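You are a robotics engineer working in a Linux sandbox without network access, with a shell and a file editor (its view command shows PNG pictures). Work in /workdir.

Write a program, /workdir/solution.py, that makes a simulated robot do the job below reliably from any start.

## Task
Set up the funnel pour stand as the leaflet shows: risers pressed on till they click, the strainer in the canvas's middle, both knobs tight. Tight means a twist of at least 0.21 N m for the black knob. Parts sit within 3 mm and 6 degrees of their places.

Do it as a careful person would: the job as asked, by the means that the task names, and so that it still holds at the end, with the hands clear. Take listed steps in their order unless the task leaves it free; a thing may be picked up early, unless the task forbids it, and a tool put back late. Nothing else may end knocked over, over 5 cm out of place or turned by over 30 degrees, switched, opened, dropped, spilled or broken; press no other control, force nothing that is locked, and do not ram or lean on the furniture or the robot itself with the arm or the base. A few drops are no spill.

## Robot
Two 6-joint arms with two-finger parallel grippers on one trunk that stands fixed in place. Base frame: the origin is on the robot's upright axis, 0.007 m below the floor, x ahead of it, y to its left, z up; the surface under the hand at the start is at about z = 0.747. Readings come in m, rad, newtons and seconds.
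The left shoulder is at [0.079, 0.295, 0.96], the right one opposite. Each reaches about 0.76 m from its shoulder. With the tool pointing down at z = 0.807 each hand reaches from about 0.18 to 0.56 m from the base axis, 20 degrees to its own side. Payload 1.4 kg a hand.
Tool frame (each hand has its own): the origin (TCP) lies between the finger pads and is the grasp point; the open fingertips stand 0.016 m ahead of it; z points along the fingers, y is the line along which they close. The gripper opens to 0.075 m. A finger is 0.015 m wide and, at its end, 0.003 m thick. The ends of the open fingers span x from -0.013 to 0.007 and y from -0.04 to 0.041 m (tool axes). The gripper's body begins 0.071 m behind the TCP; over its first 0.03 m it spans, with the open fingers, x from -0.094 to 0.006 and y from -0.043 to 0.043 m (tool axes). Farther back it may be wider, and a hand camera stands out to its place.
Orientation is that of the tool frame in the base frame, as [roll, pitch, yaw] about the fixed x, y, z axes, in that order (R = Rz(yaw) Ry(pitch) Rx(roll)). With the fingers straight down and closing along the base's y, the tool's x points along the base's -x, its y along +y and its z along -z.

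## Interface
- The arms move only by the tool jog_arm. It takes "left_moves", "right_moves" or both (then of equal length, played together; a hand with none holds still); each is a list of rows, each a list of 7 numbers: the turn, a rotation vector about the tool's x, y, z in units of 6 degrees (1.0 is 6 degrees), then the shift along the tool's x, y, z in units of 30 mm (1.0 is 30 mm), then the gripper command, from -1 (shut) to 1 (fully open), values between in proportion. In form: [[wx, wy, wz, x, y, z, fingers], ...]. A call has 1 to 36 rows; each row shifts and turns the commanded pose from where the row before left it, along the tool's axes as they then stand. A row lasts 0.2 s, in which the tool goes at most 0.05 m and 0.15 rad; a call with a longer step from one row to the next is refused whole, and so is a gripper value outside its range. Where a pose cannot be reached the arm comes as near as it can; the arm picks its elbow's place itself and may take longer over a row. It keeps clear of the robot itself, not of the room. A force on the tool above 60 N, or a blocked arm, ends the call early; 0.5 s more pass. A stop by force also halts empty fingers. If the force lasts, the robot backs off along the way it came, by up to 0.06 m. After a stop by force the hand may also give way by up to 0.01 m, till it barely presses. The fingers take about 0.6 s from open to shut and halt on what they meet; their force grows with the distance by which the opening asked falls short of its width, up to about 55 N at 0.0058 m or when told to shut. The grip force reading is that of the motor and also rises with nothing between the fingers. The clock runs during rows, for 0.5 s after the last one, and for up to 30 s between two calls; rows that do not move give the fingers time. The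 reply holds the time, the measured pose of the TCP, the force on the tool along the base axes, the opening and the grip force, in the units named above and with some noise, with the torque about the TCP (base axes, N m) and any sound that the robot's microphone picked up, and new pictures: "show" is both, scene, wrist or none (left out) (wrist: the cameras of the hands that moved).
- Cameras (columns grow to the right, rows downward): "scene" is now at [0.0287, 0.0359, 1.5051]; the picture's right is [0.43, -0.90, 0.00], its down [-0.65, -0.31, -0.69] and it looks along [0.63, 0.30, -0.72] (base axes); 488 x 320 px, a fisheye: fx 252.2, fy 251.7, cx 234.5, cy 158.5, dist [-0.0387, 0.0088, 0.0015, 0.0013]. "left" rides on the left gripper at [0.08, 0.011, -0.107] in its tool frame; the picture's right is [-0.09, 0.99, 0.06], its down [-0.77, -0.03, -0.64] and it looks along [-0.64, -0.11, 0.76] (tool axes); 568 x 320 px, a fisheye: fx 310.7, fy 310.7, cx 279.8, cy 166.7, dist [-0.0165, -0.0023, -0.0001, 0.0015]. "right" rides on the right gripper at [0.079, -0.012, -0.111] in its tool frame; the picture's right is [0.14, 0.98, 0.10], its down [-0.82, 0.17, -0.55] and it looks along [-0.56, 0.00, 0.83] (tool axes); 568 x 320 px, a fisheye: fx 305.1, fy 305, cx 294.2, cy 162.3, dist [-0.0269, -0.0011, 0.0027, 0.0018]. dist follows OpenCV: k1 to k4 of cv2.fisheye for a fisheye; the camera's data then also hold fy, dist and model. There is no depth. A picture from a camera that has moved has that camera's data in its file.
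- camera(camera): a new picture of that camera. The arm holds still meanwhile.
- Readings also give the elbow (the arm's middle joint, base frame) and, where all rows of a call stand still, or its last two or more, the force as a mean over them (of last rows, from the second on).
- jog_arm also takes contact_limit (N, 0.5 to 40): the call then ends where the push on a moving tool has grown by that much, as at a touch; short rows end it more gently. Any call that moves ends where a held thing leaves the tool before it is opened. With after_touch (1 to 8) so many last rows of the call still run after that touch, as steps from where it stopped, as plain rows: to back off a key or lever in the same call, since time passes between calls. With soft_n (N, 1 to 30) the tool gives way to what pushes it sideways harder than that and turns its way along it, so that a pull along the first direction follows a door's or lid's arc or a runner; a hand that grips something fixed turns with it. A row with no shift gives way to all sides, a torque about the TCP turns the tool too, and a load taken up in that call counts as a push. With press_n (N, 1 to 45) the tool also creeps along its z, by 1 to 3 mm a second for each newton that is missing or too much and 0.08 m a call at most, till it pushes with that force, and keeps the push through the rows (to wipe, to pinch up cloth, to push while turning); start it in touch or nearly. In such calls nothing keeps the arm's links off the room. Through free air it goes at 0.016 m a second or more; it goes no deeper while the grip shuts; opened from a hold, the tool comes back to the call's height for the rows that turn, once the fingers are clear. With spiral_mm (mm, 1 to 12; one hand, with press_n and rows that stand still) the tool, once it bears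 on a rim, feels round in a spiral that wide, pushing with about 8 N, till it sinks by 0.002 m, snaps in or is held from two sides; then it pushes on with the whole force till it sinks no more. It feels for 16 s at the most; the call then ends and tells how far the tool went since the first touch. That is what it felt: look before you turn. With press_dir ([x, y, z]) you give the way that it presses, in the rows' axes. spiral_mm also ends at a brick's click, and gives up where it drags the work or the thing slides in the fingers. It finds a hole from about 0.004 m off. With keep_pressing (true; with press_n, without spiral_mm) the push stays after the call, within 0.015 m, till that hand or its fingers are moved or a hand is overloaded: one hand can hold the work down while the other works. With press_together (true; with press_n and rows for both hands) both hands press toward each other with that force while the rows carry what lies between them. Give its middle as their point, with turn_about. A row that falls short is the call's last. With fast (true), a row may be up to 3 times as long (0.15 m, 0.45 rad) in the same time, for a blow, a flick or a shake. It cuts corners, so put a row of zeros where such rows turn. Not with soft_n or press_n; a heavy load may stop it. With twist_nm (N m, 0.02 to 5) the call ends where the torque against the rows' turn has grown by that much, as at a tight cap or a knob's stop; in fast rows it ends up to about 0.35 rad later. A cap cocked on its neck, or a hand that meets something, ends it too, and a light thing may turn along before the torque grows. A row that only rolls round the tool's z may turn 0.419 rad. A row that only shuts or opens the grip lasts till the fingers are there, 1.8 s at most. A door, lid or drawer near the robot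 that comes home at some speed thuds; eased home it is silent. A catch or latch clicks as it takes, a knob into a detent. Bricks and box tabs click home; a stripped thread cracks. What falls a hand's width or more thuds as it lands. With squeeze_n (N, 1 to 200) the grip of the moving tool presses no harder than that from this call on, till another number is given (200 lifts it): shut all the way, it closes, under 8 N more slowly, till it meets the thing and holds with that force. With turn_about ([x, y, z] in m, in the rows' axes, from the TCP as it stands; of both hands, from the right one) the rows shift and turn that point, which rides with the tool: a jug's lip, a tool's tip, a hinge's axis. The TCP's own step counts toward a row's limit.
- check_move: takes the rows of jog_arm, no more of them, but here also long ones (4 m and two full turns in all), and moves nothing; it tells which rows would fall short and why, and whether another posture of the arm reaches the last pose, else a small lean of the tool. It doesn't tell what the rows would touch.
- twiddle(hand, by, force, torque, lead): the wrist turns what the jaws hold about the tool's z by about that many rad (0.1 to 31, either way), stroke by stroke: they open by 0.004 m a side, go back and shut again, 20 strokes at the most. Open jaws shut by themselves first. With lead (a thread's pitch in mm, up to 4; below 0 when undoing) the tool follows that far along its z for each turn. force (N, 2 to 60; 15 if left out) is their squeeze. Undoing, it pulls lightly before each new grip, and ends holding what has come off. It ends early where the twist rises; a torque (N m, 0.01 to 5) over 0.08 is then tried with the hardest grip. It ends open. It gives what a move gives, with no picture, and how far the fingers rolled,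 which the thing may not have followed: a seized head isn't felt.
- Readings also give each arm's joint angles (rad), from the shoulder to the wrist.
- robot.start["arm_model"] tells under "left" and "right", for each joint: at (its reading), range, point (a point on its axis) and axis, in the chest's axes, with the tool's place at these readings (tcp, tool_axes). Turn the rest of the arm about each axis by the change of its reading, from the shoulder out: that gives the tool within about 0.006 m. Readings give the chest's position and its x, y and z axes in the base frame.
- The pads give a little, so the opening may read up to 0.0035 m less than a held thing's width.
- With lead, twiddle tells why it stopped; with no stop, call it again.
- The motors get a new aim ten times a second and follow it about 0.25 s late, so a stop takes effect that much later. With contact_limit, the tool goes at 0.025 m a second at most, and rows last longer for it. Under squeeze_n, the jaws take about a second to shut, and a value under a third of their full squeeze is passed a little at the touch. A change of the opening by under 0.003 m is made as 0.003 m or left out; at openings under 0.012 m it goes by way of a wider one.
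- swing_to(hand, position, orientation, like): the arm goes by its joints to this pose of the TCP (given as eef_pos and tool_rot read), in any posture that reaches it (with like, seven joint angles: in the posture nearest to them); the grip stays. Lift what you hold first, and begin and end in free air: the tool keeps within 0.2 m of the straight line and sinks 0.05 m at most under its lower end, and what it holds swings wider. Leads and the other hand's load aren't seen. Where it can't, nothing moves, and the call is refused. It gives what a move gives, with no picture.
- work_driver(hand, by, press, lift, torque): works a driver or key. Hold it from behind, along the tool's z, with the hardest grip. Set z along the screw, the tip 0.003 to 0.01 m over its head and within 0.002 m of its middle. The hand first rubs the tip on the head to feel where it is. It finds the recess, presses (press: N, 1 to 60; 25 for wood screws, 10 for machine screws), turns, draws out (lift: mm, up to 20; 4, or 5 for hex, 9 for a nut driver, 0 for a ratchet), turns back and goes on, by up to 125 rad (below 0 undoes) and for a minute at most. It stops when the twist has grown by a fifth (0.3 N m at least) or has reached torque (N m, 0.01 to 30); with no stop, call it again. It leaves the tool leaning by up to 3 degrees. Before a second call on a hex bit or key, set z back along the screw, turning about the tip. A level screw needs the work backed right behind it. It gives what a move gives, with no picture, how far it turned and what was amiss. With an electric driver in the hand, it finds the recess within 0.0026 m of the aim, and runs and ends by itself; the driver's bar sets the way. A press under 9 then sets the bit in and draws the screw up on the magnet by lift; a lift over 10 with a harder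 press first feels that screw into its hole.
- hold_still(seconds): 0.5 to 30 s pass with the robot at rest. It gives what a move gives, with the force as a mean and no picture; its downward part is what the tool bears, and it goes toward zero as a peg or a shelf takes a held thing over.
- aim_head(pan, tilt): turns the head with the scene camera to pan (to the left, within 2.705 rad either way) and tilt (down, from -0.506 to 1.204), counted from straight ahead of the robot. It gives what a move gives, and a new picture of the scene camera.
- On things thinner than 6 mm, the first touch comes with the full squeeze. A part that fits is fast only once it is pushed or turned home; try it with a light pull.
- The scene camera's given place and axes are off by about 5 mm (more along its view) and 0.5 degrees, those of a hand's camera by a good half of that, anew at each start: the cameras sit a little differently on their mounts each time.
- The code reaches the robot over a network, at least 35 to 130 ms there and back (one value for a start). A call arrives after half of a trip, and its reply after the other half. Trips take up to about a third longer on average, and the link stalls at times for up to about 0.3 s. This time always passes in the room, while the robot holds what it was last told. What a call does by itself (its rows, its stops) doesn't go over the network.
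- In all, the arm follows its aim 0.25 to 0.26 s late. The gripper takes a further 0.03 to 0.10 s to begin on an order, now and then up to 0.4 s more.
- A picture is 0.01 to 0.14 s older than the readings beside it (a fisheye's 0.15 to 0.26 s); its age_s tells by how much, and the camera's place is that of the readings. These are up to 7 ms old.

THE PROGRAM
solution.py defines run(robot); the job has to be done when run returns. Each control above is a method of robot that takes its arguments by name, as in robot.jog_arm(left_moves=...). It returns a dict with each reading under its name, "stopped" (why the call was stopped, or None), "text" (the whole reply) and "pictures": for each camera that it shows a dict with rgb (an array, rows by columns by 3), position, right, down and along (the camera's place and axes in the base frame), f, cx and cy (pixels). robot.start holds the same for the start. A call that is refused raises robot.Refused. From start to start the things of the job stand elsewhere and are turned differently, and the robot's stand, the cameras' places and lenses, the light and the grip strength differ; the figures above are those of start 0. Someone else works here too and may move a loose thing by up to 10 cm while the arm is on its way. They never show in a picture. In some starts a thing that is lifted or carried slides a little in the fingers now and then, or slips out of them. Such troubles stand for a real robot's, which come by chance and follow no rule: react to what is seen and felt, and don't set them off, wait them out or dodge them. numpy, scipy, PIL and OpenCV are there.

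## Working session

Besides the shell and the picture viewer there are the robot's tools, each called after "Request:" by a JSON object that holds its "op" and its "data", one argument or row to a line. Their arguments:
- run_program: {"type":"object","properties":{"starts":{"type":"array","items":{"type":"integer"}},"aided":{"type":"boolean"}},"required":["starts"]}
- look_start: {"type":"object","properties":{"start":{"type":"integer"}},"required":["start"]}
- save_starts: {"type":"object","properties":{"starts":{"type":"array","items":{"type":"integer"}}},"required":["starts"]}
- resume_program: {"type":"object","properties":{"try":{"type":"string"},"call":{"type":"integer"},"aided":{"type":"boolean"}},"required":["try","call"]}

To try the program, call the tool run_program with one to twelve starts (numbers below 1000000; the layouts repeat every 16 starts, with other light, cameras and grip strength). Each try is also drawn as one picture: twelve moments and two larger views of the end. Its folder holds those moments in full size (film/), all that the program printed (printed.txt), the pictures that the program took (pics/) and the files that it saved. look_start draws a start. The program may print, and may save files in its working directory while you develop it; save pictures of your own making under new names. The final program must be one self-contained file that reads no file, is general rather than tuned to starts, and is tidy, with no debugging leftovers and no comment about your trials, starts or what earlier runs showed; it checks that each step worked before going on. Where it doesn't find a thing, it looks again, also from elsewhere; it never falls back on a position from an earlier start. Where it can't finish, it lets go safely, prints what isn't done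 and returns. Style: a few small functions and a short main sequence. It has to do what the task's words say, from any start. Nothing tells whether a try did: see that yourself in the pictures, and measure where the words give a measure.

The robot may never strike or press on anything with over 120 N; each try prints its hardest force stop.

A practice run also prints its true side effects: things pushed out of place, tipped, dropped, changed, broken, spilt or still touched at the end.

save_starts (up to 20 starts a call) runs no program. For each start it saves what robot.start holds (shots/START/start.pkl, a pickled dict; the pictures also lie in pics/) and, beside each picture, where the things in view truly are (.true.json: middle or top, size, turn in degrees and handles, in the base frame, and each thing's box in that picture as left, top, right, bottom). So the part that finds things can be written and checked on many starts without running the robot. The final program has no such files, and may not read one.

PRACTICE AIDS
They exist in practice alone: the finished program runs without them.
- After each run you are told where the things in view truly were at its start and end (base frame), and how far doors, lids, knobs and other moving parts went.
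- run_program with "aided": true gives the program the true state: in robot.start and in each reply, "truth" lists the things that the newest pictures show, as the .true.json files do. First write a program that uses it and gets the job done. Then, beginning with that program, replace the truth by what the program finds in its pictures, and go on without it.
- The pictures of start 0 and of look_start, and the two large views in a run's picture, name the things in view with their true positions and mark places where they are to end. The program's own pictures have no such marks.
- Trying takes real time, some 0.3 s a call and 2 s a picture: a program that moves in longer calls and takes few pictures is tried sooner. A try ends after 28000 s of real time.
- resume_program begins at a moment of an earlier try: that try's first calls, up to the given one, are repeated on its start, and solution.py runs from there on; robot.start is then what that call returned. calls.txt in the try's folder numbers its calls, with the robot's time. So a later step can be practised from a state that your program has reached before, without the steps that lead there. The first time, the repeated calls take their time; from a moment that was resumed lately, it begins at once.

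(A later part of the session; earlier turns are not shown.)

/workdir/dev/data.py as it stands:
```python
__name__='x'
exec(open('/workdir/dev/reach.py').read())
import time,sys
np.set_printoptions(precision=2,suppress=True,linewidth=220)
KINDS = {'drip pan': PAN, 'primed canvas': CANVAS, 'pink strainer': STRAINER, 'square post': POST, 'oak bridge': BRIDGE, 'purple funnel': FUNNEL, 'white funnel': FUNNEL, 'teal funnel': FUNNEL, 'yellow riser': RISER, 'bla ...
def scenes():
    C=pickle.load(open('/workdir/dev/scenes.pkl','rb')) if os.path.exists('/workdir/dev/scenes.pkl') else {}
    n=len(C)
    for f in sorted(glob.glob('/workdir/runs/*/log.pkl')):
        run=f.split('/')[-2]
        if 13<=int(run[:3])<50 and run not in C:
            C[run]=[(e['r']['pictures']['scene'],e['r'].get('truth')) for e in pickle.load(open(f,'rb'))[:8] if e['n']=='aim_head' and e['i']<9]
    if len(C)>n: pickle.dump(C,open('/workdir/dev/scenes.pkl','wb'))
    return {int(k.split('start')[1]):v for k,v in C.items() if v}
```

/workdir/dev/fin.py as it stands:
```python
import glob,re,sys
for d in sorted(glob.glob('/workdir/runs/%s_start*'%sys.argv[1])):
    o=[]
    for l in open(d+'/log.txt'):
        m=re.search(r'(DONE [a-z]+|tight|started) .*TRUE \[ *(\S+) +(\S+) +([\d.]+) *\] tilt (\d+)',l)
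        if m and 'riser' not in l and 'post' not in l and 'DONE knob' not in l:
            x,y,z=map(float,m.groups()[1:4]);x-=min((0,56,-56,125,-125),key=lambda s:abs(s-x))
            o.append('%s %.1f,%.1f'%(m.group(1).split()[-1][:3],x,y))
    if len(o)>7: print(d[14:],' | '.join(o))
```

View /tmp/m.png

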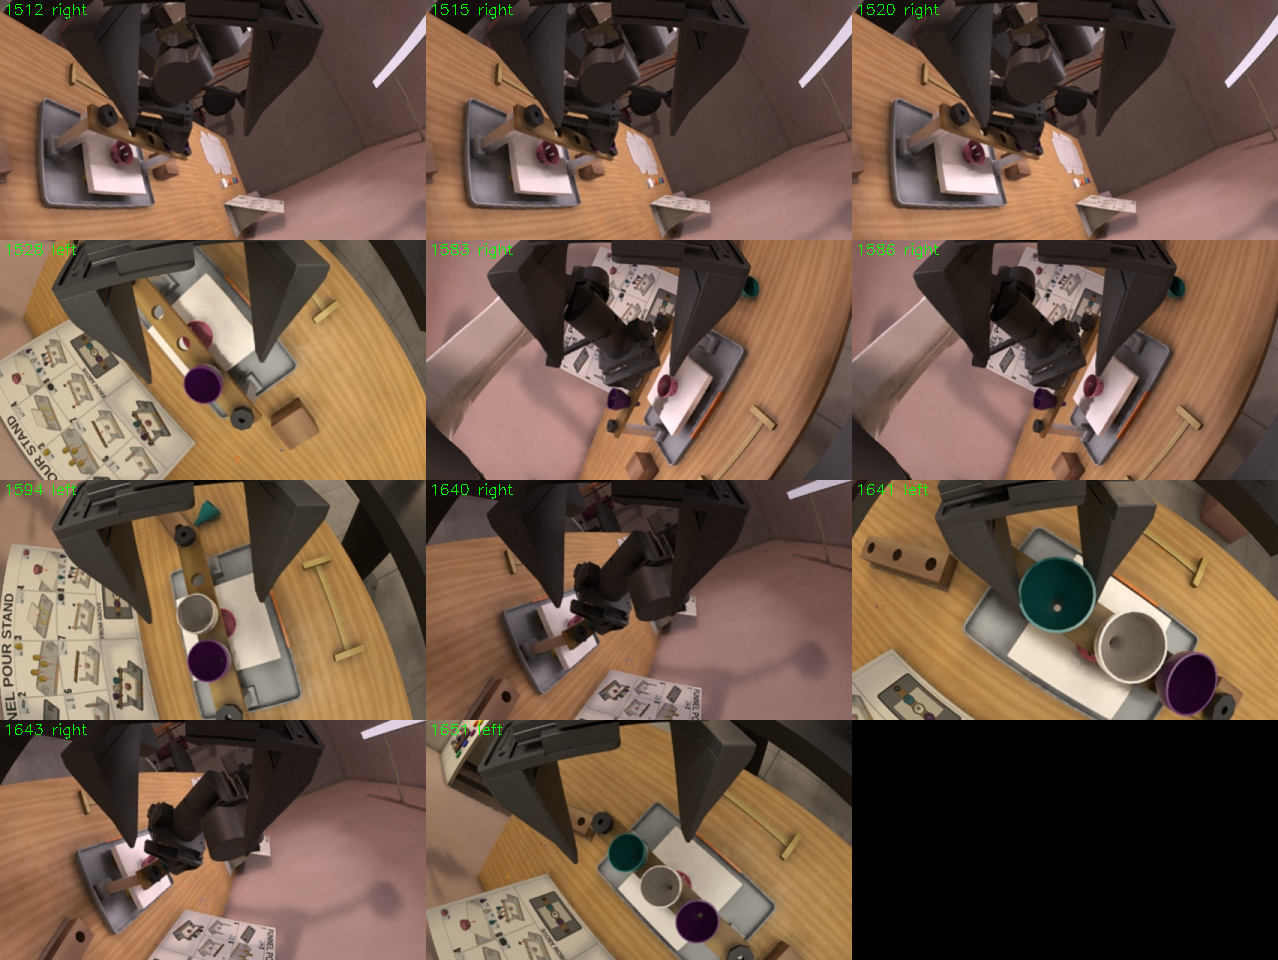

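```bash
cd /workdir && python3 dev/fin.py 072; python3 dev/fin.py 075; python3 dev/fin.py 076; grep -n "def straighten_frame" -A20 src/h_steps.py; grep -h -i "sway" runs/076_start16[3-5]/log.txt | cut -c1-220 | head -30; ls runs/076_start163 | head; ls runs/076_start163/pics | tail -5; grep -n "^RESTING\|^STANDING\|^FOUND\|STANDING *=\|RESTING.*=" solution.py; grep -n "^def fit" -A42 solution.py; grep -n "^def joined" -A10 solution.py
```

```text
072_start124 can 0.0,1.0 | str 0.0,1.0 | bri 0.0,1.0 | sta -2.0,2.0 | tig 0.0,-1.0 | tig -1.0,1.0 | pur 0.0,2.0 | whi -1.0,2.0 | tea 0.0,2.0
072_start125 can -1.0,0.0 | str 1.0,0.0 | bri 0.0,0.0 | sta 1.0,1.0 | tig 0.0,1.0 | tig 1.0,-0.0 | pur 0.0,-1.0 | whi 1.0,2.0 | tea 1.0,0.0
072_start126 can -1.0,-0.2 | str -1.2,0.7 | bri 0.2,-1.0 | sta 1.8,-0.3 | tig -0.1,1.8 | tig 0.4,1.4 | pur 0.5,-0.4 | whi 0.2,-1.0 | tea -0.2,-0.5
072_start127 can -1.0,-0.1 | str -0.9,-1.1 | bri 0.0,0.0 | sta -1.0,0.6 | tig 0.1,-1.8 | tig 0.1,-0.2 | pur 1.4,1.4 | whi -0.1,1.0 | tea -0.7,0.7
072_start128 can 0.0,1.0 | str -1.0,0.0 | bri 0.0,0.0 | sta -1.0,-0.2 | tig 0.0,-0.8 | tig 0.0,-1.2 | pur 0.0,1.0 | whi 1.0,1.0 | tea 1.0,0.0
072_start129 can -0.9,1.1 | str -2.0,0.2 | bri 0.1,1.0 | sta -3.6,-2.7 | tig -0.6,1.1 | tig 0.6,-1.1 | pur -0.3,-0.1 | whi -1.0,0.1 | tea -1.6,1.3
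072_start130 can 1.0,-1.0 | str 1.0,-1.0 | bri 0.0,0.0 | sta 0.1,0.4 | tig -0.1,0.6 | tig 0.0,1.4 | pur 0.0,-2.0 | whi 1.0,0.0 | tea 0.1,-1.0
072_start131 can 0.0,-1.0 | str 0.0,0.0 | bri -1.0,-0.0 | sta -2.0,-1.2 | tig 0.0,-0.8 | tig 0.0,0.8 | pur -1.0,-2.0 | whi -1.0,-1.0 | tea -1.0,-1.0
072_start132 can 0.9,1.1 | str 1.9,1.2 | bri 0.0,0.0 | sta -1.1,0.1 | tig -0.3,2.8 | tig 0.0,-0.8 | pur 0.4,1.2 | whi 0.0,0.0 | tea 0.3,0.9
072_start133 can 0.1,1.0 | str -0.9,1.1 | bri 0.0,0.0 | sta -0.2,-1.2 | tig -2.0,-0.5 | tig -0.1,-0.2 | pur 0.7,0.7 | whi 0.1,1.0 | tea -0.6,0.2
072_start134 can 0.3,1.0 | str 0.3,1.0 | bri -0.7,1.2 | sta -0.7,-0.4 | tig -0.6,-0.3 | tig -1.3,0.9 | pur -1.0,1.7 | whi -1.3,2.5 | tea -0.1,1.7
072_start135 can 0.2,1.0 | str 1.2,0.8 | bri -1.0,0.2 | sta 0.1,-0.9 | tig -1.1,1.1 | tig 0.1,-0.9 | pur -1.1,-0.1 | whi -2.0,0.4 | tea -2.1,-0.3
075_start148 can 0.9,1.1 | str 0.9,1.1 | bri 0.0,0.0 | sta -3.2,0.9 | tig 0.0,0.8 | tig -0.1,0.2 | pur 1.4,1.4 | whi 0.7,2.1 | tea 1.4,-0.0
075_start149 can 0.1,1.0 | str 1.2,1.9 | bri -0.1,-1.0 | sta -2.0,1.0 | tig -1.9,0.5 | tig -1.1,-0.1 | pur -0.3,0.9 | whi 0.1,1.0 | tea -0.4,1.2
075_start150 can 0.3,1.0 | str 1.5,1.6 | bri -0.0,0.0 | sta 0.3,-0.7 | tig -0.9,-1.3 | tig -1.0,1.8 | pur 0.3,-0.8 | whi 0.3,1.0 | tea 0.2,2.7
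075_start151 can -1.0,0.2 | str -1.8,1.4 | bri 0.0,0.0 | sta 0.1,-0.9 | tig -0.3,-0.1 | tig 0.3,0.1 | pur -1.9,1.1 | whi -1.0,0.2 | tea -0.9,0.5
075_start152 can -1.0,1.0 | str -2.0,0.1 | bri 0.0,1.0 | sta -1.9,-0.3 | tig -0.1,0.4 | tig -1.0,-1.3 | pur -2.0,2.0 | whi -2.0,1.1 | tea -1.0,0.1
075_start154 can 0.2,1.0 | str 0.2,1.0 | bri 0.0,0.0 | sta 0.6,-0.4 | tig 0.1,-0.8 | tig 0.6,-0.4 | pur -0.3,1.7 | whi 0.0,0.0 | tea 0.0,1.5
075_start156 can 0.0,-1.0 | str 0.0,1.0 | bri 1.0,0.0 | sta 1.0,1.0 | tig 1.0,-2.0 | tig -1.0,-0.0 | pur 1.0,1.0 | whi -0.0,2.0 | tea 0.0,2.0
075_start157 can 0.0,0.0 | str 0.0,0.0 | bri -0.0,1.0 | sta 0.0,-0.0 | tig 0.0,1.0 | tig 1.0,-1.0 | pur 0.0,2.0 | whi -0.0,2.0 | tea 0.0,2.0
075_start158 can 0.0,0.0 | str -0.7,-1.2 | bri 1.0,0.2 | sta 1.8,-0.3 | tig -0.6,-0.4 | tig 0.1,2.3 | pur 0.5,-0.4 | whi 1.0,0.2 | tea -0.2,-0.5
075_start162 can 1.0,-1.0 | str 1.0,0.0 | bri 0.1,-1.0 | sta 0.1,0.6 | tig -0.2,0.4 | tig 0.0,2.5 | pur -1.0,-2.0 | whi 0.1,-1.0 | tea -0.9,-0.1
076_start163 can 1.0,-1.0 | str 0.0,0.0 | bri 1.0,0.0 | sta 0.0,-0.2 | tig 1.0,-0.8 | tig 0.0,-0.2 | pur 0.0,2.0 | whi 0.0,0.0 | tea -1.0,1.0
076_start164 can 1.0,0.1 | str 1.0,0.1 | bri -1.1,0.8 | sta -0.5,0.5 | tig -0.6,0.4 | tig -0.5,0.5 | pur 0.1,1.3 | whi 0.0,-0.0 | tea 1.5,1.0
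076_start165 can -0.0,-0.0 | str -1.0,0.1 | bri -0.1,-1.0 | sta -2.0,1.0 | tig -2.1,-1.5 | tig -0.1,-0.2 | pur -0.3,0.9 | whi -1.1,-0.9 | tea 0.2,-1.9
076_start166 can -0.7,1.2 | str -0.7,1.2 | bri -1.0,0.3 | sta -1.3,0.9 | tig -0.3,0.7 | tig -0.4,0.6 | pur 0.0,1.4 | whi 1.5,1.6 | tea 1.2,2.4
076_start167 can 0.2,1.0 | str 0.2,1.0 | bri -1.2,-0.8 | sta -1.6,0.5 | tig -1.1,1.1 | tig -0.7,0.3 | pur -0.7,1.9 | whi -0.8,1.2 | tea 0.1,0.3
076_start168 can -1.0,-1.0 | str -1.0,-1.0 | bri -1.0,-1.0 | sta -2.9,2.9 | tig 0.0,2.2 | tig 0.0,0.8 | pur 0.0,-0.0 | whi 0.0,1.0 | tea 1.0,1.0
076_start169 can 1.0,-0.3 | str 0.3,1.0 | bri 1.0,-0.3 | sta 0.4,-1.6 | tig -0.7,0.7 | tig -0.3,-0.4 | pur 0.2,1.4 | whi -0.7,1.2 | tea 0.0,-0.5
076_start170 can 0.2,1.0 | str 0.5,1.9 | bri 1.0,-0.3 | sta 0.6,-2.6 | tig 0.0,-2.0 | tig 0.3,0.7 | pur 1.7,2.2 | whi 0.9,1.1 | tea 0.1,0.9
076_start183 can 0.2,1.0 | str -0.8,1.2 | bri -0.8,1.2 | sta -0.7,0.3 | tig 0.7,-0.3 | tig 0.3,0.1 | pur -1.1,-0.1 | whi -0.8,1.2 | tea 0.1,0.3
076_start185 can 1.0,-0.3 | str -1.0,0.3 | bri 1.0,-0.3 | sta -0.6,-1.4 | tig -0.4,1.6 | tig -0.6,-1.4 | pur 0.2,1.4 | whi -1.0,0.3 | tea 0.3,0.5
076_start186 can 0.2,1.0 | str 0.2,1.0 | bri 1.2,0.7 | sta 1.1,-0.4 | tig 0.1,1.1 | tig -0.1,-1.1 | pur -0.5,-0.3 | whi -1.0,0.2 | tea 0.3,-0.7
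246:def straighten_frame(arm):
247-    """The frame has play in its sockets. The hand draws it upright by the part that it holds, while the other hand watches."""
248-    bench, (bridge,) = arm.bench, arm.bench.named("bridge")
249-    for _ in range(4):
250-        arm.push(arm.q)
251-        view = arm.other.look()
252-        view.others = bench.cover(bench.pan)
253-        pan, found = track(view, PAN.shape, bench.pan.pose, RESTING, 12)
254-        view.others, upright = bench.cover(bridge), pan @ inv(bench.pan.pose) @ bridge.pose
255-        pose, score = track(view, BRIDGE.shape, upright, [0.004, 0.004, 0.0003, 0.001, 0.001, 0.004], 12)
256-        sway = gap(upright, pose)[:3] @ pan[:3, 1]
257-        log("sway", found, score, sway * 1000, rel(bridge), rel(arm.held))
258-        if min(found, score) < FOUND or not MM < abs(sway) < 7 * MM:
259-            return
260-        arm.settle(shift(-sway.clip(-2 * MM, 2 * MM) * pan[:3, 1]) @ arm.tool, NEAR * [0.7, 0.7, 1, 1, 1, 1])
261-
262-
263-def hang_funnel(arm, seat):
264-    line_up(arm, seat, 0.045)
265-    feel_in(arm, seat, 0.0295, 2.5 * TAPS)
266-    straighten_frame(arm)
3258.1 #1885 sway 0.550 0.540 0.962 TRUE [ -0.   1. 133.] tilt 1 yaw 180 ERR [ 0.  -1.   1.5] TRUE [-55.   2. 115.] tilt 1 yaw -85 ERR [-2.5 -0.7  4.7]
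3358.2 #1950 sway 0.499 0.404 2.117 TRUE [ -0.   1. 133.] tilt 1 yaw 180 ERR [ 0.  -1.   1.5] TRUE [ -1.   2. 115.] tilt 3 yaw 126 ERR [3.  0.2 3. ]
3364.7 #1956 sway 0.499 0.403 1.049 TRUE [  0.   0. 133.] tilt 0 yaw 180 ERR [ 0.  -0.   1.5] TRUE [ -1.  -0. 116.] tilt 3 yaw 126 ERR [3.  0.2 2.6]
3371.3 #1962 sway 0.496 0.416 0.249 TRUE [  0.  -1. 133.] tilt 0 yaw 180 ERR [-0.   1.   1.5] TRUE [ -1.  -0. 116.] tilt 3 yaw 126 ERR [ 3.3 -0.3  2.9]
3446.7 #2013 sway 0.564 0.516 -0.040 TRUE [ -0.   1. 133.] tilt 1 yaw 180 ERR [ 0.  -1.   1.5] TRUE [ 55.   2. 115.] tilt 2 yaw -165 ERR [ 0.1 -0.9 -0.7]
2898.7 #1528 sway 0.558 0.587 -1.021 TRUE [ -0.2   1.  133. ] tilt 0 yaw -180 ERR [ 0.2 -1.   1.5] TRUE [-54.6  -0.5 115. ] tilt 0 yaw -73 ERR [ 0.4 -3.4  1.7]
2913.2 #1539 sway 0.562 0.597 -0.854 TRUE [ -0.2   1.  133. ] tilt 0 yaw -180 ERR [ 0.2 -1.   1.5] TRUE [-55.9   1.3 115. ] tilt 1 yaw -72 ERR [ 1.2 -3.4  1.9]
3070.9 #1631 sway 0.566 0.578 -0.004 TRUE [  0.  -0. 133.] tilt 0 yaw -180 ERR [-0.   0.   1.5] TRUE [  0.  -0. 115.] tilt 1 yaw -59 ERR [ 2.1 -5.1  3.2]
3272.5 #1743 sway 0.587 0.561 0.332 TRUE [  0.  -0. 133.] tilt 0 yaw -180 ERR [-0.   0.   1.5] TRUE [ 56.7  -0.1 115. ] tilt 2 yaw 166 ERR [ 0.1 -1.7  2.4]
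2801.4 #1544 sway 0.565 0.479 0.923 TRUE [  0.1   1.  133. ] tilt 0 yaw 180 ERR [-0.1 -1.   1.5] TRUE [-57.2   2.  119. ] tilt 5 yaw -174 ERR [-1.2  0.4  1.6]
2897.0 #1599 sway 0.547 0.546 1.459 TRUE [  0.1   1.  133. ] tilt 0 yaw 180 ERR [-0.1 -1.   1.5] TRUE [ -0.9   1.1 116. ] tilt 1 yaw -44 ERR [ 0.3 -0.3 -0.9]
2911.1 #1610 sway 0.552 0.537 1.214 TRUE [ -0.  -0. 133.] tilt 0 yaw 180 ERR [-0.   0.   1.5] TRUE [ -1.    0.1 116. ] tilt 1 yaw -44 ERR [ 0.5 -1.2 -0.5]
2925.5 #1621 sway 0.555 0.526 0.987 TRUE [ -0.  -0. 133.] tilt 0 yaw 180 ERR [-0.   0.   1.5] TRUE [ -1.1  -0.9 116. ] tilt 1 yaw -44 ERR [ 0.6 -0.6 -0.6]
3021.4 #1684 sway 0.558 0.487 1.649 TRUE [  0.1   1.  133. ] tilt 0 yaw 180 ERR [-0.1 -1.   1.5] TRUE [ 54.7   2.4 116. ] tilt 1 yaw -77 ERR [ 0.6 -0.5 -0.2]
3035.6 #1695 sway 0.563 0.566 2.915 TRUE [  0.1   1.  133. ] tilt 0 yaw 180 ERR [-0.1 -1.   1.5] TRUE [ 54.5   0.4 116. ] tilt 2 yaw -77 ERR [ 1.1 -0.9 -0.1]
3045.6 #1703 sway 0.567 0.569 2.059 TRUE [ -0.  -0. 133.] tilt 0 yaw 180 ERR [-0.   0.   1.5] TRUE [ 55.3  -0.7 116. ] tilt 2 yaw -77 ERR [ 0.2 -0.6  0.1]
3055.6 #1711 sway 0.564 0.570 1.003 TRUE [ -0.1  -1.  134. ] tilt 1 yaw 180 ERR [0.1 1.  0.5] TRUE [ 55.2  -1.7 116. ] tilt 2 yaw -77 ERR [ 0.5 -1.2  0.4]
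calls.txt
film
film.png
log.pkl
log.txt
pics
printed.txt
snap1050.pkl
snap1067.pkl
snap1138.pkl
986_left.png
989_left.json
989_left.png
999_left.json
999_left.png
200:RESTING = [0.01, 0.01, 0.004, 0.012, 0.012, 0.2]  # how far a thing on the table may differ from a guess
394:        pose, score, _ = fit([view], kind.shape, start, RESTING, widths=(3, 2, 1.3))
860:FOUND, SURE = 0.32, 0.45  # the lowest scores that count as a sighting, and as a sure one
1239:STANDING = [0.01, 0.01, 0.004, 0.008, 0.008, 0.03]  # how far the stand may differ from where it was last seen
299:def fit(views, shape, pose, slack, prior=None, widths=(5, 2.5, 1.3)):
300-    """Fits a shape's edges to pictures. slack is the prior pose's uncertainty: three shifts and three turns, or six such steps.
301-
302-    Returns the pose, a score from 0 to 1 and the information matrix that the pictures gave."""
303-    prior = pose if prior is None else prior
304-    stiffness = inv(slack.T @ slack if np.ndim(slack) == 2 else np.diag(np.square(slack)))
305-    for width in widths:
306-        found = [Edges(view, shape, pose, int(2 * width + 2)) for view in views]
307-        for _ in range(4):
308-            info, pull, score, total = np.zeros((6, 6)), np.zeros(6), 0.0, 10.0
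309-            trials = [pose] + [nudged(pose, 1e-5 * e) for e in np.eye(6)]
310-            for edges in found:
311-                back = inv(edges.view.pose)
312-                travel = np.array([edges.travel(back @ T) for T in trials])
313-                slope = (travel[1:] - travel[0]) / 1e-5
314-                miss, weight = edges.match(travel[0], width)
315-                weighted = slope * weight * edges.length / (6 * width ** 2)
316-                info, pull = info + weighted @ slope.T, pull + weighted @ miss
317-                score, total = score + weight @ edges.length, total + edges.length.sum()
318-            pose = nudged(pose, np.linalg.solve(info + stiffness, pull + stiffness @ gap(pose, prior)))
319-    return pose, score / total, info
320-
321-
322-def slide(view, shape, pose, reach, count=1):
323-    """The best shifts of the shape's outline over the picture, as turns about the camera."""
324-    _, uv, normals, length = view.outline(shape, pose)
325-    if len(uv) < 8:
326-        return [np.eye(4)]
327-    keep = slice(None, None, 1 + len(uv) // 200)
328-    uv, normals, length = uv[keep], normals[keep], length[keep]
329-    eye, rays = view.pose[:3, 3], view.rays(uv)
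330-    middle = unit(rays.mean(axis=0))
331-    first = unit(np.cross(middle, view.pose[:3, 0]))
332-    axes = np.array([first, np.cross(middle, first)]) / view.focal[0]
333-    flow = np.stack([view.project(eye + rays + np.cross(axis, rays)) - uv for axis in axes], axis=1)
334-    steps = np.arange(-(reach // 2), reach // 2 + 1) * 2.0
335-    grid = np.stack(np.meshgrid(steps, steps), axis=-1).reshape(-1, 2)
336-    score = (length @ view.edginess(uv[:, None] + grid @ flow, normals)).reshape(len(steps), -1).astype(np.float32)
337-    peaks = np.where(score >= cv2.dilate(score, np.ones((5, 5))), score, 0).ravel()
338-    return [shift(eye) @ turn(grid[i] @ axes) @ shift(-eye) for i in np.argsort(-peaks)[:count]]
339-
340-
341-def likeness(view, colour, table, points):
191:def joined(parts, shells=()):
192-    """One shape made of several (shape, pose)."""
193-    pieces = [apply(pose, piece * MM) / MM for shape, pose in parts for piece in shape.pieces]
194-    marks = [(apply(pose, line * MM) / MM, pose[:3, :3] @ normal) for shape, pose in parts for line, normal in shape.marks]
195-    return Shape(pieces, marks, shells)
196-
197-
198-# ---------------------------------------------------------------- pictures
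199-
200-RESTING = [0.01, 0.01, 0.004, 0.012, 0.012, 0.2]  # how far a thing on the table may differ from a guess
201-OPPONENT = np.array([[0.33, 0.33, 0.33], [1.0, -1.0, 0.0], [0.4, 0.4, -0.8]], np.float32)
```

```bash
cd /workdir && sed -n 831,875p solution.py; sed -n 951,1000p solution.py; cat dev/unsnap.py | head -40; sed -n 520,580p solution.py
```

```text
    def look(self, *hints):
        """A picture from the hand's camera; it also tells how a held part sits in the fingers. Hints are other holds to try."""
        view = View(self.robot.camera(camera=self.name)["pictures"][self.name])
        if self.held and self.held.kind is not CANVAS:
            kind, view.pose, view.blockers = self.held.kind, self.mount, hand_blockers(np.eye(4), self.width)
            hold, score = track(view, kind.detail, self.hold, kind.play, 20)
            if score < 0.5:
                spread = 0, 0, 0.007, 0, 2.5 * kind.play[4], 0
                slid, other = best_of(track(view, kind.detail, guess, kind.play, 20, spread) for guess in (self.hold, *hints))
                hold = slid if other > score + 0.1 else hold
            self.hold, self.held.pose = hold, self.tool @ hold
        view.pose, view.blockers = self.tool @ self.mount, hand_blockers(self.tool, self.width) + self.other.body
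        return view

    def outlooks(self, point, far, slant=0.0, penalty=lambda sights: 0):
        """Joint angles from which the camera sees a point beyond the fingertips, with a cost for each, the best first."""
        sight = unit(0.03 * Z - self.mount[:3, 3])
        tools = np.concatenate([shift(point) @ OUTLOOKS @ shift(-self.mount[:3, 3] - k * far * sight) for k in (1, 1.3, 1.7)])
        q, sights = self.joints(tools), tools[:, :3, :3] @ sight
        cost = np.repeat([0, 0.8, 2], len(OUTLOOKS)) + 0.15 * abs(q - self.q).max(axis=1)
        cost += (2 + 16 * slant) * (np.arccos(-sights[:, 2]) - slant) ** 2 + penalty(sights)
        best = np.argsort(cost + strain(q))[:600]
        cost = cost[best] + self.effort(shift(-0.02 * Z) @ tools[best], OPEN, None, HEADROOM - BERTH - 0.02) / 2 + strain(q[best]) / 2
        order = np.argsort(cost)[:np.isfinite(cost).sum()]
        return q[best][order], cost[order]


# ---------------------------------------------------------------- the bench

FOUND, SURE = 0.32, 0.45  # the lowest scores that count as a sighting, and as a sure one
FLOORS = {PAN: PAN_FLOOR * MM, CANVAS: 17 * MM}


class Thing:
    def __init__(self, name, kind, colour):
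        self.name, self.kind, self.colour = name, kind, colour
        self.pose = self.origin = None
        self.seen = self.placed = self.perched = self.badly_held = False
        self.wound, self.twists = 0.0, []

    @property
    def centre(self):
        return apply(self.pose, self.kind.shape.centre)


        return view

    def look_at(self, point, far, choice=0):
        """A hand's picture of a point; each choice looks from another side."""
        options = [(cost + 2 * arm.away, arm, q)
                   for arm in self.arms for q, cost in zip(*arm.outlooks(point, far, (0.4, 0.55, 0.1)[choice]))]
        if not options:
            raise Trouble("no hand can look there")
        for _ in range(choice + 1):
            _, arm, q = min(options, key=lambda option: option[0])
            options = [option for option in options if option[1] is not arm or norm(option[2] - q) > 1.0] or options
        arm.opening = arm.opening if arm.held else OPEN
        self.use(arm).travel(q)
        return arm.look()


def survey(bench, things):
    """Finds things with the head's camera."""
    bench.use(None)
    views = {y: bench.look_down(y) for y in (0.25, -0.25)}
    for thing in things:
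        x, depth = (0.78, 0.15) if thing.kind is LEAFLET else (0.49, 0.32)
        found = [(*bench.search(view, thing, (x, y), (depth, 0.32)), view) for y, view in views.items()]
        _, pose, view = max(found, key=lambda entry: entry[0])
        if thing is bench.pan:
            stripe = np.linspace((-0.05, -0.093, 0.018), (0.05, -0.093, 0.018), 9)
            pose = max(pose, pose @ spin(Z, np.pi), key=lambda p: tint(view.sample(view.rgb, view.project(apply(p, stripe))))[:, 0].mean())
        bench.move(thing, pose)
    return views


def survey_stand(bench):
    """Looks with the head whether the stand has been moved, and if so, where to."""
    bench.use(None)
    last, shape = shift(*bench.pan.pose[:2, 3], bench.table) @ heading(bench.pan.pose), bench.stand(PAN_RIM)
    view = bench.look_down(last[1, 3])
    view.others = bench.cover(*bench.placed)
    guesses = [pose for _, pose in sweep(view, shape, last @ spin(Z, np.arange(-45, 46, 3) * DEG), (0.12, 0.12), lambda points: 1 + 0 * points[..., 0])]
    pose, score = best_of(track(view, shape, guess, RESTING, 6) for guess in (last, *guesses))
    moved = score > FOUND and norm(gap(last, pose) * [1, 1, 0, 0, 0, 0.15]) > 0.012
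    bench.move(bench.pan, shift(*pose[:2, 3], bench.table) @ heading(pose) if moved else last)
    return moved


def review(bench, view, thing):
    """Brings the poses of a thing's loose neighbours up to date."""
    for other in bench.things:
        if other.pose is not None and not other.placed and other is not thing and other.kind is not TRESTLE:
            if other.kind.body.distance(apply(inv(other.pose), thing.centre[None]))[0] < 0.1 + thing.kind.shape.radius / 2:
                if other.kind is LEAFLET:
exec(open('/workdir/dev/simbase.py').read())
import re
def benchat(run,call):
    """the bench as at the last snapshot before a call, with the arms as they stood at the call"""
    d='/workdir/runs/'+run.replace('/','_start');n=max(int(f.split('snap')[1][:-4]) for f in glob.glob(d+'/snap*.pkl') if int(f.split('snap')[1][:-4])<=call)
    S=pickle.load(open(f'{d}/snap{n}.pkl','rb'));b=Bench(Fake(0));b.things += [Thing('support', k, WOOD) for k in (REST, TRESTLE)]
    for t, x in zip(b.things, S['things']): t.pose, t.placed, t.origin = (*x[1:], None)[:3]
    b.table,b.top,b.head_error=S['table'],S['top'],S['off']
    for a,dd in zip(b.arms,S['arms']): a.__dict__.update(dd); a.held = a.held and b.things[a.held]
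    return b
        self.play = np.array([2 * MM, 0.7 * MM, 2 * MM, 0.015, 0.06, 0.015])
        self.spins = self.turns = spin(Z, np.arange(sides) * 2 * np.pi / sides)
        self.rests, self.steady, self.drops, self.swivel, self.sways = rests, rests[:1], self.spins, 0, []
        self.body = self.detail = shape

    def width(self, grips):
        return np.ptp(apply(inv(grips), self.shape.corners)[..., 1], axis=-1)


ROUND = 24
PAN_FLOOR, POST_LENGTH, SPAN, PEG = 8.5, 126.0, 125.0, 42.0
PAN_FITTINGS = ([box((s * SPAN - 17, s * SPAN + 17), 17, (PAN_FLOOR, 34)) for s in (-1, 1)]
                + [lathe((4.05, PAN_FLOOR), (4.05, 18.2), x=a * PEG, y=b * PEG, sides=12) for a in (-1, 1) for b in (-1, 1)]
                + [box(60, (-95.4, -90.3), (11.6, 20))])
SOCKET_MOUTHS = [hole(14.55, 34, x=s * SPAN, sides=4) for s in (-1, 1)]
PAN_RIM = np.vstack([lathe((10, 0), (12, 17), (11, 19), x=a * 142.3, y=b * 82.8, sides=16) for a in (-1, 1) for b in (-1, 1)])
PAN_DETAIL = Shape(PAN_FITTINGS, SOCKET_MOUTHS, step=3)
PAN_BODY = Shape([*PAN_FITTINGS, box(155, 95, (0, PAN_FLOOR))]
                 + [box(*span, (0, 20)) * [s, s, 1] for s in (-1, 1) for span in ((155, (89, 95)), ((149, 155), 95))])
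PAN = Kind(Shape(PAN_FITTINGS, SOCKET_MOUTHS, [PAN_RIM], step=8), 1)
STAND = Kind(Shape([box(100, 30, (0, 4)), box(100, 22, (4, 36))], [hole(10, 36, x=x) for x in (-70, 0, 70)], step=8, bold=2), 2)
LEAFLET = Kind(Shape([np.array([(x, y, z) for y in (-210, 210) for x, z in ((-67, 0), (67, 265), (67, 0))], float)], step=12), 1)
REST = Kind(Shape([box(35, 35, (0, 50))], step=6), 4)
TRESTLE = Kind(Shape([box(84, 6, (0, 14))] + [box((x - 6, x + 6), 30, (0, 14)) for x in (-90, 90)], step=8), 2)

RISER = Kind(Shape([lathe((15, 0), (15, 30)), lathe((6.7, 30), (6.7, 36.5), (3.8, 39))], [hole(4.5, 0, -Z)]), ROUND,
             [lying(90, 15, 19.5), UPRIGHT, lying(141, 17.6, 19.5)],
             np.concatenate([grips([(0, 0, 18)], np.arange(-135, 136, 7.5), 7), shift(19.5 * MM * Z) @ spin(X, [-np.pi / 2, np.pi / 2]) @ shift(-8 * MM * Z)]))
KNOB = Kind(Shape([lathe((15.8, 5), (15.8, 16), sides=8), lathe((9, 0), (9, 5))], [hole(4.1, 16), hole(4.1, 0, -Z)]), 8,
            [UPRIGHT], grips([(0, 0, 11.5)], np.arange(-67.5, 46, 7.5), 9.5), 30)
STRAINER = Kind(Shape([lathe((18.6, 0), (25.8, 24.5))]), ROUND,
                [UPRIGHT], grips([(0, 0, 24)], np.arange(-60, 53, 7.5), 5), 7)
FUNNEL = Kind(Shape([lathe((3.8, 0), (8.9, 16), (8.9, 25)), lathe((12.4, 25), (12.4, 27), (23, 51), (23, 66))]), ROUND,
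              [UPRIGHT, lying(71, 14.3, 33), lying(180, 33, 33)], grips([(0, 0, 58)], np.arange(-120, 121, 7.5), 4), 30)
POST = Kind(Shape([box(9.6, 9.6, (0, POST_LENGTH)), lathe((3.7, POST_LENGTH), (3.6, 142), sides=12)], step=6), 4,
            [lying(90, 10, 71)], np.concatenate([grips([(0, 0, 65), (0, 0, 90), (0, 0, 112)], np.arange(-130, 131, 5), 10.5),
                                              grips([(0, 0, 20), (0, 0, 40)], (-115, -90, -65, 65, 90, 115), 10.5)]))
BRIDGE = Kind(Shape([box(145, 17.8, (0, 10))], [hole(4.5, 10, x=x) for x in (-SPAN, SPAN)]
                    + [hole(9.6, 10, x=x) for x in (-56, 0, 56)], step=8, bold=3), 2,
              [shift(14 * MM * Z), UPRIGHT], np.concatenate([grips([(-66, 0, 6)], np.arange(-45, 31, 7.5), 11),
                                                             grips([(-66, 0, 6)], np.arange(-30, -7, 7.5), 11, (-10, 10, -16, 16))]))
CANVAS_BITE = 23  # by which the fingertips reach over the canvas's edge; any deeper, they would wedge its rest in the frame
CANVAS_EDGE = [shift((CANVAS_BITE - 91) * MM, y * MM, 8.5 * MM) @ spin(Z, yaw * DEG) @ spin(Y, np.pi / 2) @ spin(Z, roll * DEG)
               for y in (-10, 0, 10) for yaw in range(-30, 31, 15) for roll in (-90, 90)]
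CANVAS = Kind(Shape([box(75, 75, (0, 17))], step=8), 4, [shift(36 * MM * Z)], np.array(CANVAS_EDGE), 30)
CANVAS.spins = np.array([side @ prised(dip * DEG) for side in CANVAS.spins for dip in (15, 20, 25, 30, 35)])
CANVAS.spare, BRIDGE.foot = 0.028, -SPAN * MM * X
RISER.drops, KNOB.drops = (np.array([side @ shift(abs(tilt) * 0.25 * MM * Z) @ spin(Y, tilt * DEG)
                                     for side in kind.spins for tilt in (0, -15, 15, -22.5, 22.5)]) for kind in (RISER, KNOB))
KNOB.grips = np.concatenate([KNOB.grips, spin(Z, np.pi / 8) @ grips([(0, 0, 12)], (-37.5, -42, -48), 11)])
KNOB.sways, BRIDGE.sways = spin(Z, [-0.4, -0.86]), [shift(BRIDGE.foot + 0.024 * Z) @ spin(Y, -0.1) @ shift(-BRIDGE.foot)]
PAN.body, PAN.detail, FUNNEL.detail = PAN_BODY, PAN_DETAIL, Shape(FUNNEL.shape.pieces, [hole(21.5, 66)])
POST.weight, BRIDGE.weight, CANVAS.weight = 1.2, 0.6, 0.6
POST.play = BRIDGE.play = POST.play * [0.6, 0.5, 0.6, 0.5, 0.1, 0.5]
FUNNEL.play = FUNNEL.play * [1, 1.5, 1, 3, 1.5, 3]
POST.swivel = BRIDGE.swivel = CANVAS.swivel = FUNNEL.swivel = 9
RISER.steady, FUNNEL.steady, BRIDGE.steady, CANVAS.steady = RISER.rests[:2], FUNNEL.rests[1:2], [], []

# Colours: the lowest and highest redness, yellowness and brightness against the table.
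WHITE, BLACK = ((-0.1, -0.1, -0.5), (0.16, 0.24, 2)), ((-0.1, -0.15, -3), (0.16, 0.2, -0.5))
YELLOW, WOOD = ((0.05, 0.8, -0.6), (0.4, 4, 2)), ((0.1, 0.2, -1.0), (0.6, 1.4, 0.5))
```

```bash
cd /workdir && cat dev/replay.py; cat dev/simbase.py; cat dev/build.sh; ls dev; grep -n "^class Arm" -A62 solution.py
```

```text
"""a bench rebuilt from a tidy run's pictures alone"""
exec(open('/workdir/dev/simbase.py').read())
import json
def pic(f):
    j=json.load(open(f[:-3]+'json'));j['rgb']=cv2.imread(f)[...,::-1];return j
class Replay:
    def __init__(s,run):
        d='/workdir/runs/'+run.replace('/','_start')
        calls=[int(l.split()[0]) for l in open(d+'/calls.txt') if l.split()[-1] in('camera','aim_head')]
        s.M=dict(zip(calls,sorted(glob.glob(d+'/pics/*.png'),key=lambda f:int(f.split('/')[-1].split('_')[0]))[3:]))
        s.start=pickle.load(open('/workdir/shots/%s/start.pkl'%run.split('/')[1],'rb'));s.at=0
    def pose(s,c):
        a=s.bench.arms['left' in s.M[c]];a.q=joint_angles(a.side,View(pic(s.M[c])).pose@inv(a.given_mount))
        if a.held: a.held.pose=a.tool@a.hold
    def next(s,name):
        s.at=min(c for c in s.M if c>s.at and name in s.M[c])
        if name!='scene': s.pose(s.at)
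        return dict(pictures={name:pic(s.M[s.at])})
    def camera(s,camera): return s.next(camera)
    def aim_head(s,**k): return s.next('scene')
def rebuilt(run):
    r=Replay(run);b=r.bench=Bench(r);t=Arm.travel;Arm.travel=lambda *a:None
    survey(b,b.things[:2]);calibrate(b);Arm.travel=t;b.pan.placed=True;return r,b
exec(open('/workdir/dev/data.py').read())
class Fake:
    def __init__(s,k): s.start=pickle.load(open(f'/workdir/shots/{k}/start.pkl','rb'))
SC=scenes()
def mkbench(s):
    b=Bench(Fake(s));T={(t['name'],tuple(t['centre'])):t for p,tt in SC[s] for t in tt}
    for t in T.values():
        c=[th for th in b.things if th.name in t['name'] and th.pose is None]
        if c:c[0].pose=true_pose(t,c[0].kind)
    b.table=b.pan.pose[2,3];b.pan.placed=True;D=dict(pickle.load(open(f'/workdir/dev/det{s}.pkl','rb')))
    for th in b.things:
        if th.pose is None: th.pose=shift(gap(D['drip pan'],b.pan.pose)[:3])@D[th.name];th.pose[2,3]=b.table
    for name, kind in ("canvas", REST), ("bridge", TRESTLE):
        part, = b.named(name);b.things.append(Thing("support", kind, None));b.things[-1].pose = part.pose @ inv(part.kind.rests[0])
    H=ConvexHull([t.centre[:2] for t in b.things]).equations;g=np.mgrid[.2:.7:.02,-.6:.6:.02,1:2].reshape(3,-1).T
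    g=g[(g@H.T).max(1)<0]*[1,1,b.table];b.top=g[BRIDGE.shape.distance(apply(inv(part.pose),g))>.045,:2]
    return b
def seats(b):
    far = lambda seats: sorted(seats, key=lambda s: -(b.pan.pose @ s)[0, 3])
    return [('riser', s) for s in far([shift(x * .042, y * .042, .0085) for x in (1, -1) for y in (1, -1)])]+[(n,shift(x*MM,0,z*MM)) for n,x,z in [('canvas',0,38.5),('strainer',0,55.5),('post',125,8.5),('post',-125,8.5),('bridge',0,134.5),('knob',125,144.5),('knob',-125,144.5),('purple funnel',-56,119),('white funnel',0,119),('teal funnel',56,119)]]
def log(*a):
    global LAST;LAST=a
ROOM={}
#!/bin/bash
# build.sh eN [023/14:368 ...]
cd /workdir; cat src/[a-y]_*.py dev/hook.py dev/$1.py > solution.py; shift
python3 - "$@" >> solution.py <<'PY'
import sys,re
S=[]
for a in sys.argv[1:]:
    run,call=a.split(':');run='runs/'+run.replace('/','_start')
    clock=float(re.search(r'([\d.]+) #%s SNAP'%call,open(run+'/log.txt').read()).group(1))
    S.append((clock,int(call),open(f'{run}/snap{call}.pkl','rb').read()))
print('SNAPS =',S)
PY
python3 dev/check.py
L.sh
R.sh
S.py
a5.py
a6.py
armdata.pkl
armdata2.pkl
armdata2.py
armfit.py
armfit2.py
armfit3.py
base0.py
bl.py
blk.py
build.sh
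cal.pkl
caldata.py
calfit.py
canv.py
carry.py
check.py
clear.py
crops.py
cv.py
data.py
decoy.py
det.py
det0.pkl
det1.pkl
det10.pkl
det11.pkl
det12.pkl
det13.pkl
det14.pkl
det15.pkl
det2.pkl
det3.pkl
det4.pkl
det5.pkl
det6.pkl
det7.pkl
det8.pkl
det9.pkl
dl.py
e1.py
e10.py
e11.py
e12.py
e13.py
e14.py
e15.py
e16.py
e17.py
e18.py
e19.py
e2.py
e3.py
e4.py
e5.py
e6.py
e7.py
e8.py
e9.py
ed.py
elb.py
elb2.py
er.py
far.py
far2.py
far3.py
fh.py
fin.py
fitfinger.py
fitpan.py
fitpan2.py
fitparts.py
full.py
fun.py
hook.py
hyst.py
jq.py
l3.py
late.py
leads.py
meet.py
mid.py
mkx.py
mont.py
moved.py
pan.py
par.sh
pics.py
plotsteps.py
rd.py
reach.py
rel.py
replay.py
rt.py
sb.sh
scenes.pkl
selfc.py
selfc2.py
short.py
show.py
sim.py
sim1.py
simbase.py
stk.py
strip.py
strip_subs.py
stud.py
t3.py
t4.py
t5.py
t6.py
tail.py
tight.py
top.py
tp.py
tr.py
turn.py
unsnap.py
vz.py
why.py
615:class Arm:
616-    """One arm. Joint angles q are as its motors read them; tool poses are where the tool truly is."""
617-
618-    def __init__(self, robot, name, bench):
619-        self.robot, self.name, self.bench = robot, name, bench
620-        self.side = 1 if name == "right" else -1
621-        self.error, self.q, self.held, self.hold = np.zeros(9), np.zeros(6), None, None
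622-        self.note(robot.start)
623-        self.aim, self.opening, self.view = self.motors, OPEN, View(robot.start["pictures"][name])
624-        self.parked = joint_angles(self.side, shift(0.16, -0.54 * self.side, 1.0) @ spin(Z, -1.1 * self.side) @ DOWN)
625-        self.mount = self.given_mount = inv(self.reading) @ self.view.pose
626-
627-    def note(self, reply):
628-        self.reply, self.width = reply, reply[self.name + "_gripper_width"]
629-        self.bench.clicked |= "snap" in reply["text"]
630-        roll, pitch, yaw = reply[self.name + "_tool_rot"]
631-        self.reading = shift(reply[self.name + "_eef_pos"]) @ spin(Z, yaw) @ spin(Y, pitch) @ spin(X, roll)
632-        coarse = np.delete(reply[self.name + "_joint angles"], 2)
633-        slope = self.levers(coarse, (0, 0, 0)) * FINENESS
634-        self.motors = coarse + np.linalg.solve(slope @ slope.T + np.eye(6), slope @ (gap(links(self.side, coarse)[2], self.reading) * FINENESS))
635-        self.q = self.q.clip(self.motors - PLAY, self.motors + PLAY)
636-        if self.held:
637-            self.held.pose = self.tool @ self.hold
638-
639-    def frames(self, q):
640-        return [shift(self.error[6:]) @ link for link in links(self.side, q + self.error[:6])]
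641-
642-    def joints(self, tool):
643-        return joint_angles(self.side, shift(-self.error[6:]) @ tool) - self.error[:6]
644-
645-    @property
646-    def tool(self):
647-        return self.frames(self.q)[2]
648-
649-    @property
650-    def body(self):
651-        return hand_blockers(self.tool, self.width) + list(zip(LINKS, self.frames(self.q)))
652-
653-    @property
654-    def other(self):
655-        return self.bench.arms[self.side > 0]
656-
657-    @property
658-    def away(self):
659-        return abs(self.q - self.parked).max() < 0.2
660-
661-    def levers(self, q, point=(-0.044, 0, -0.12)):
662-        """How a point in the tool's frame (by default the hand's middle) shifts and turns with each joint."""
663-        *moved, still = links(self.side, q + 1e-5 * np.eye(7, 6))[2] @ shift(point)
664-        return np.array([gap(still, pose) for pose in moved]) / 1e-5
665-
666-    def drag(self, q):
667-        """The leads that the joints need against friction and against gravity."""
668-        lever = self.levers(q)[:, 2]
669-        load = self.held.kind.weight * self.levers(q, apply(self.hold, self.held.kind.shape.centre))[:, 2] if self.held else 0
670-        return FRICTION + LOAD_FRICTION * abs(lever), DROOP * lever + load / STIFFNESS
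671-
672-    def balls(self, q, opening, load=np.zeros((0, 4))):
673-        """The centres and radii of the balls that fill the arm at joint angles q."""
674-        forearm, wrist, tool, upper_arm = self.frames(q)
675-        half = np.multiply.outer(opening, shift(Y / 2) - np.eye(4))
676-        groups = ((tool, HAND_BALLS), (tool + tool @ half, FINGER_BALLS), (tool - tool @ half, FINGER_BALLS * [1, -1, 1, 1]),
677-                  (wrist, WRIST_BALLS), (forearm, FOREARM_BALLS), (upper_arm, UPPER_ARM_BALLS), (tool, load))
```

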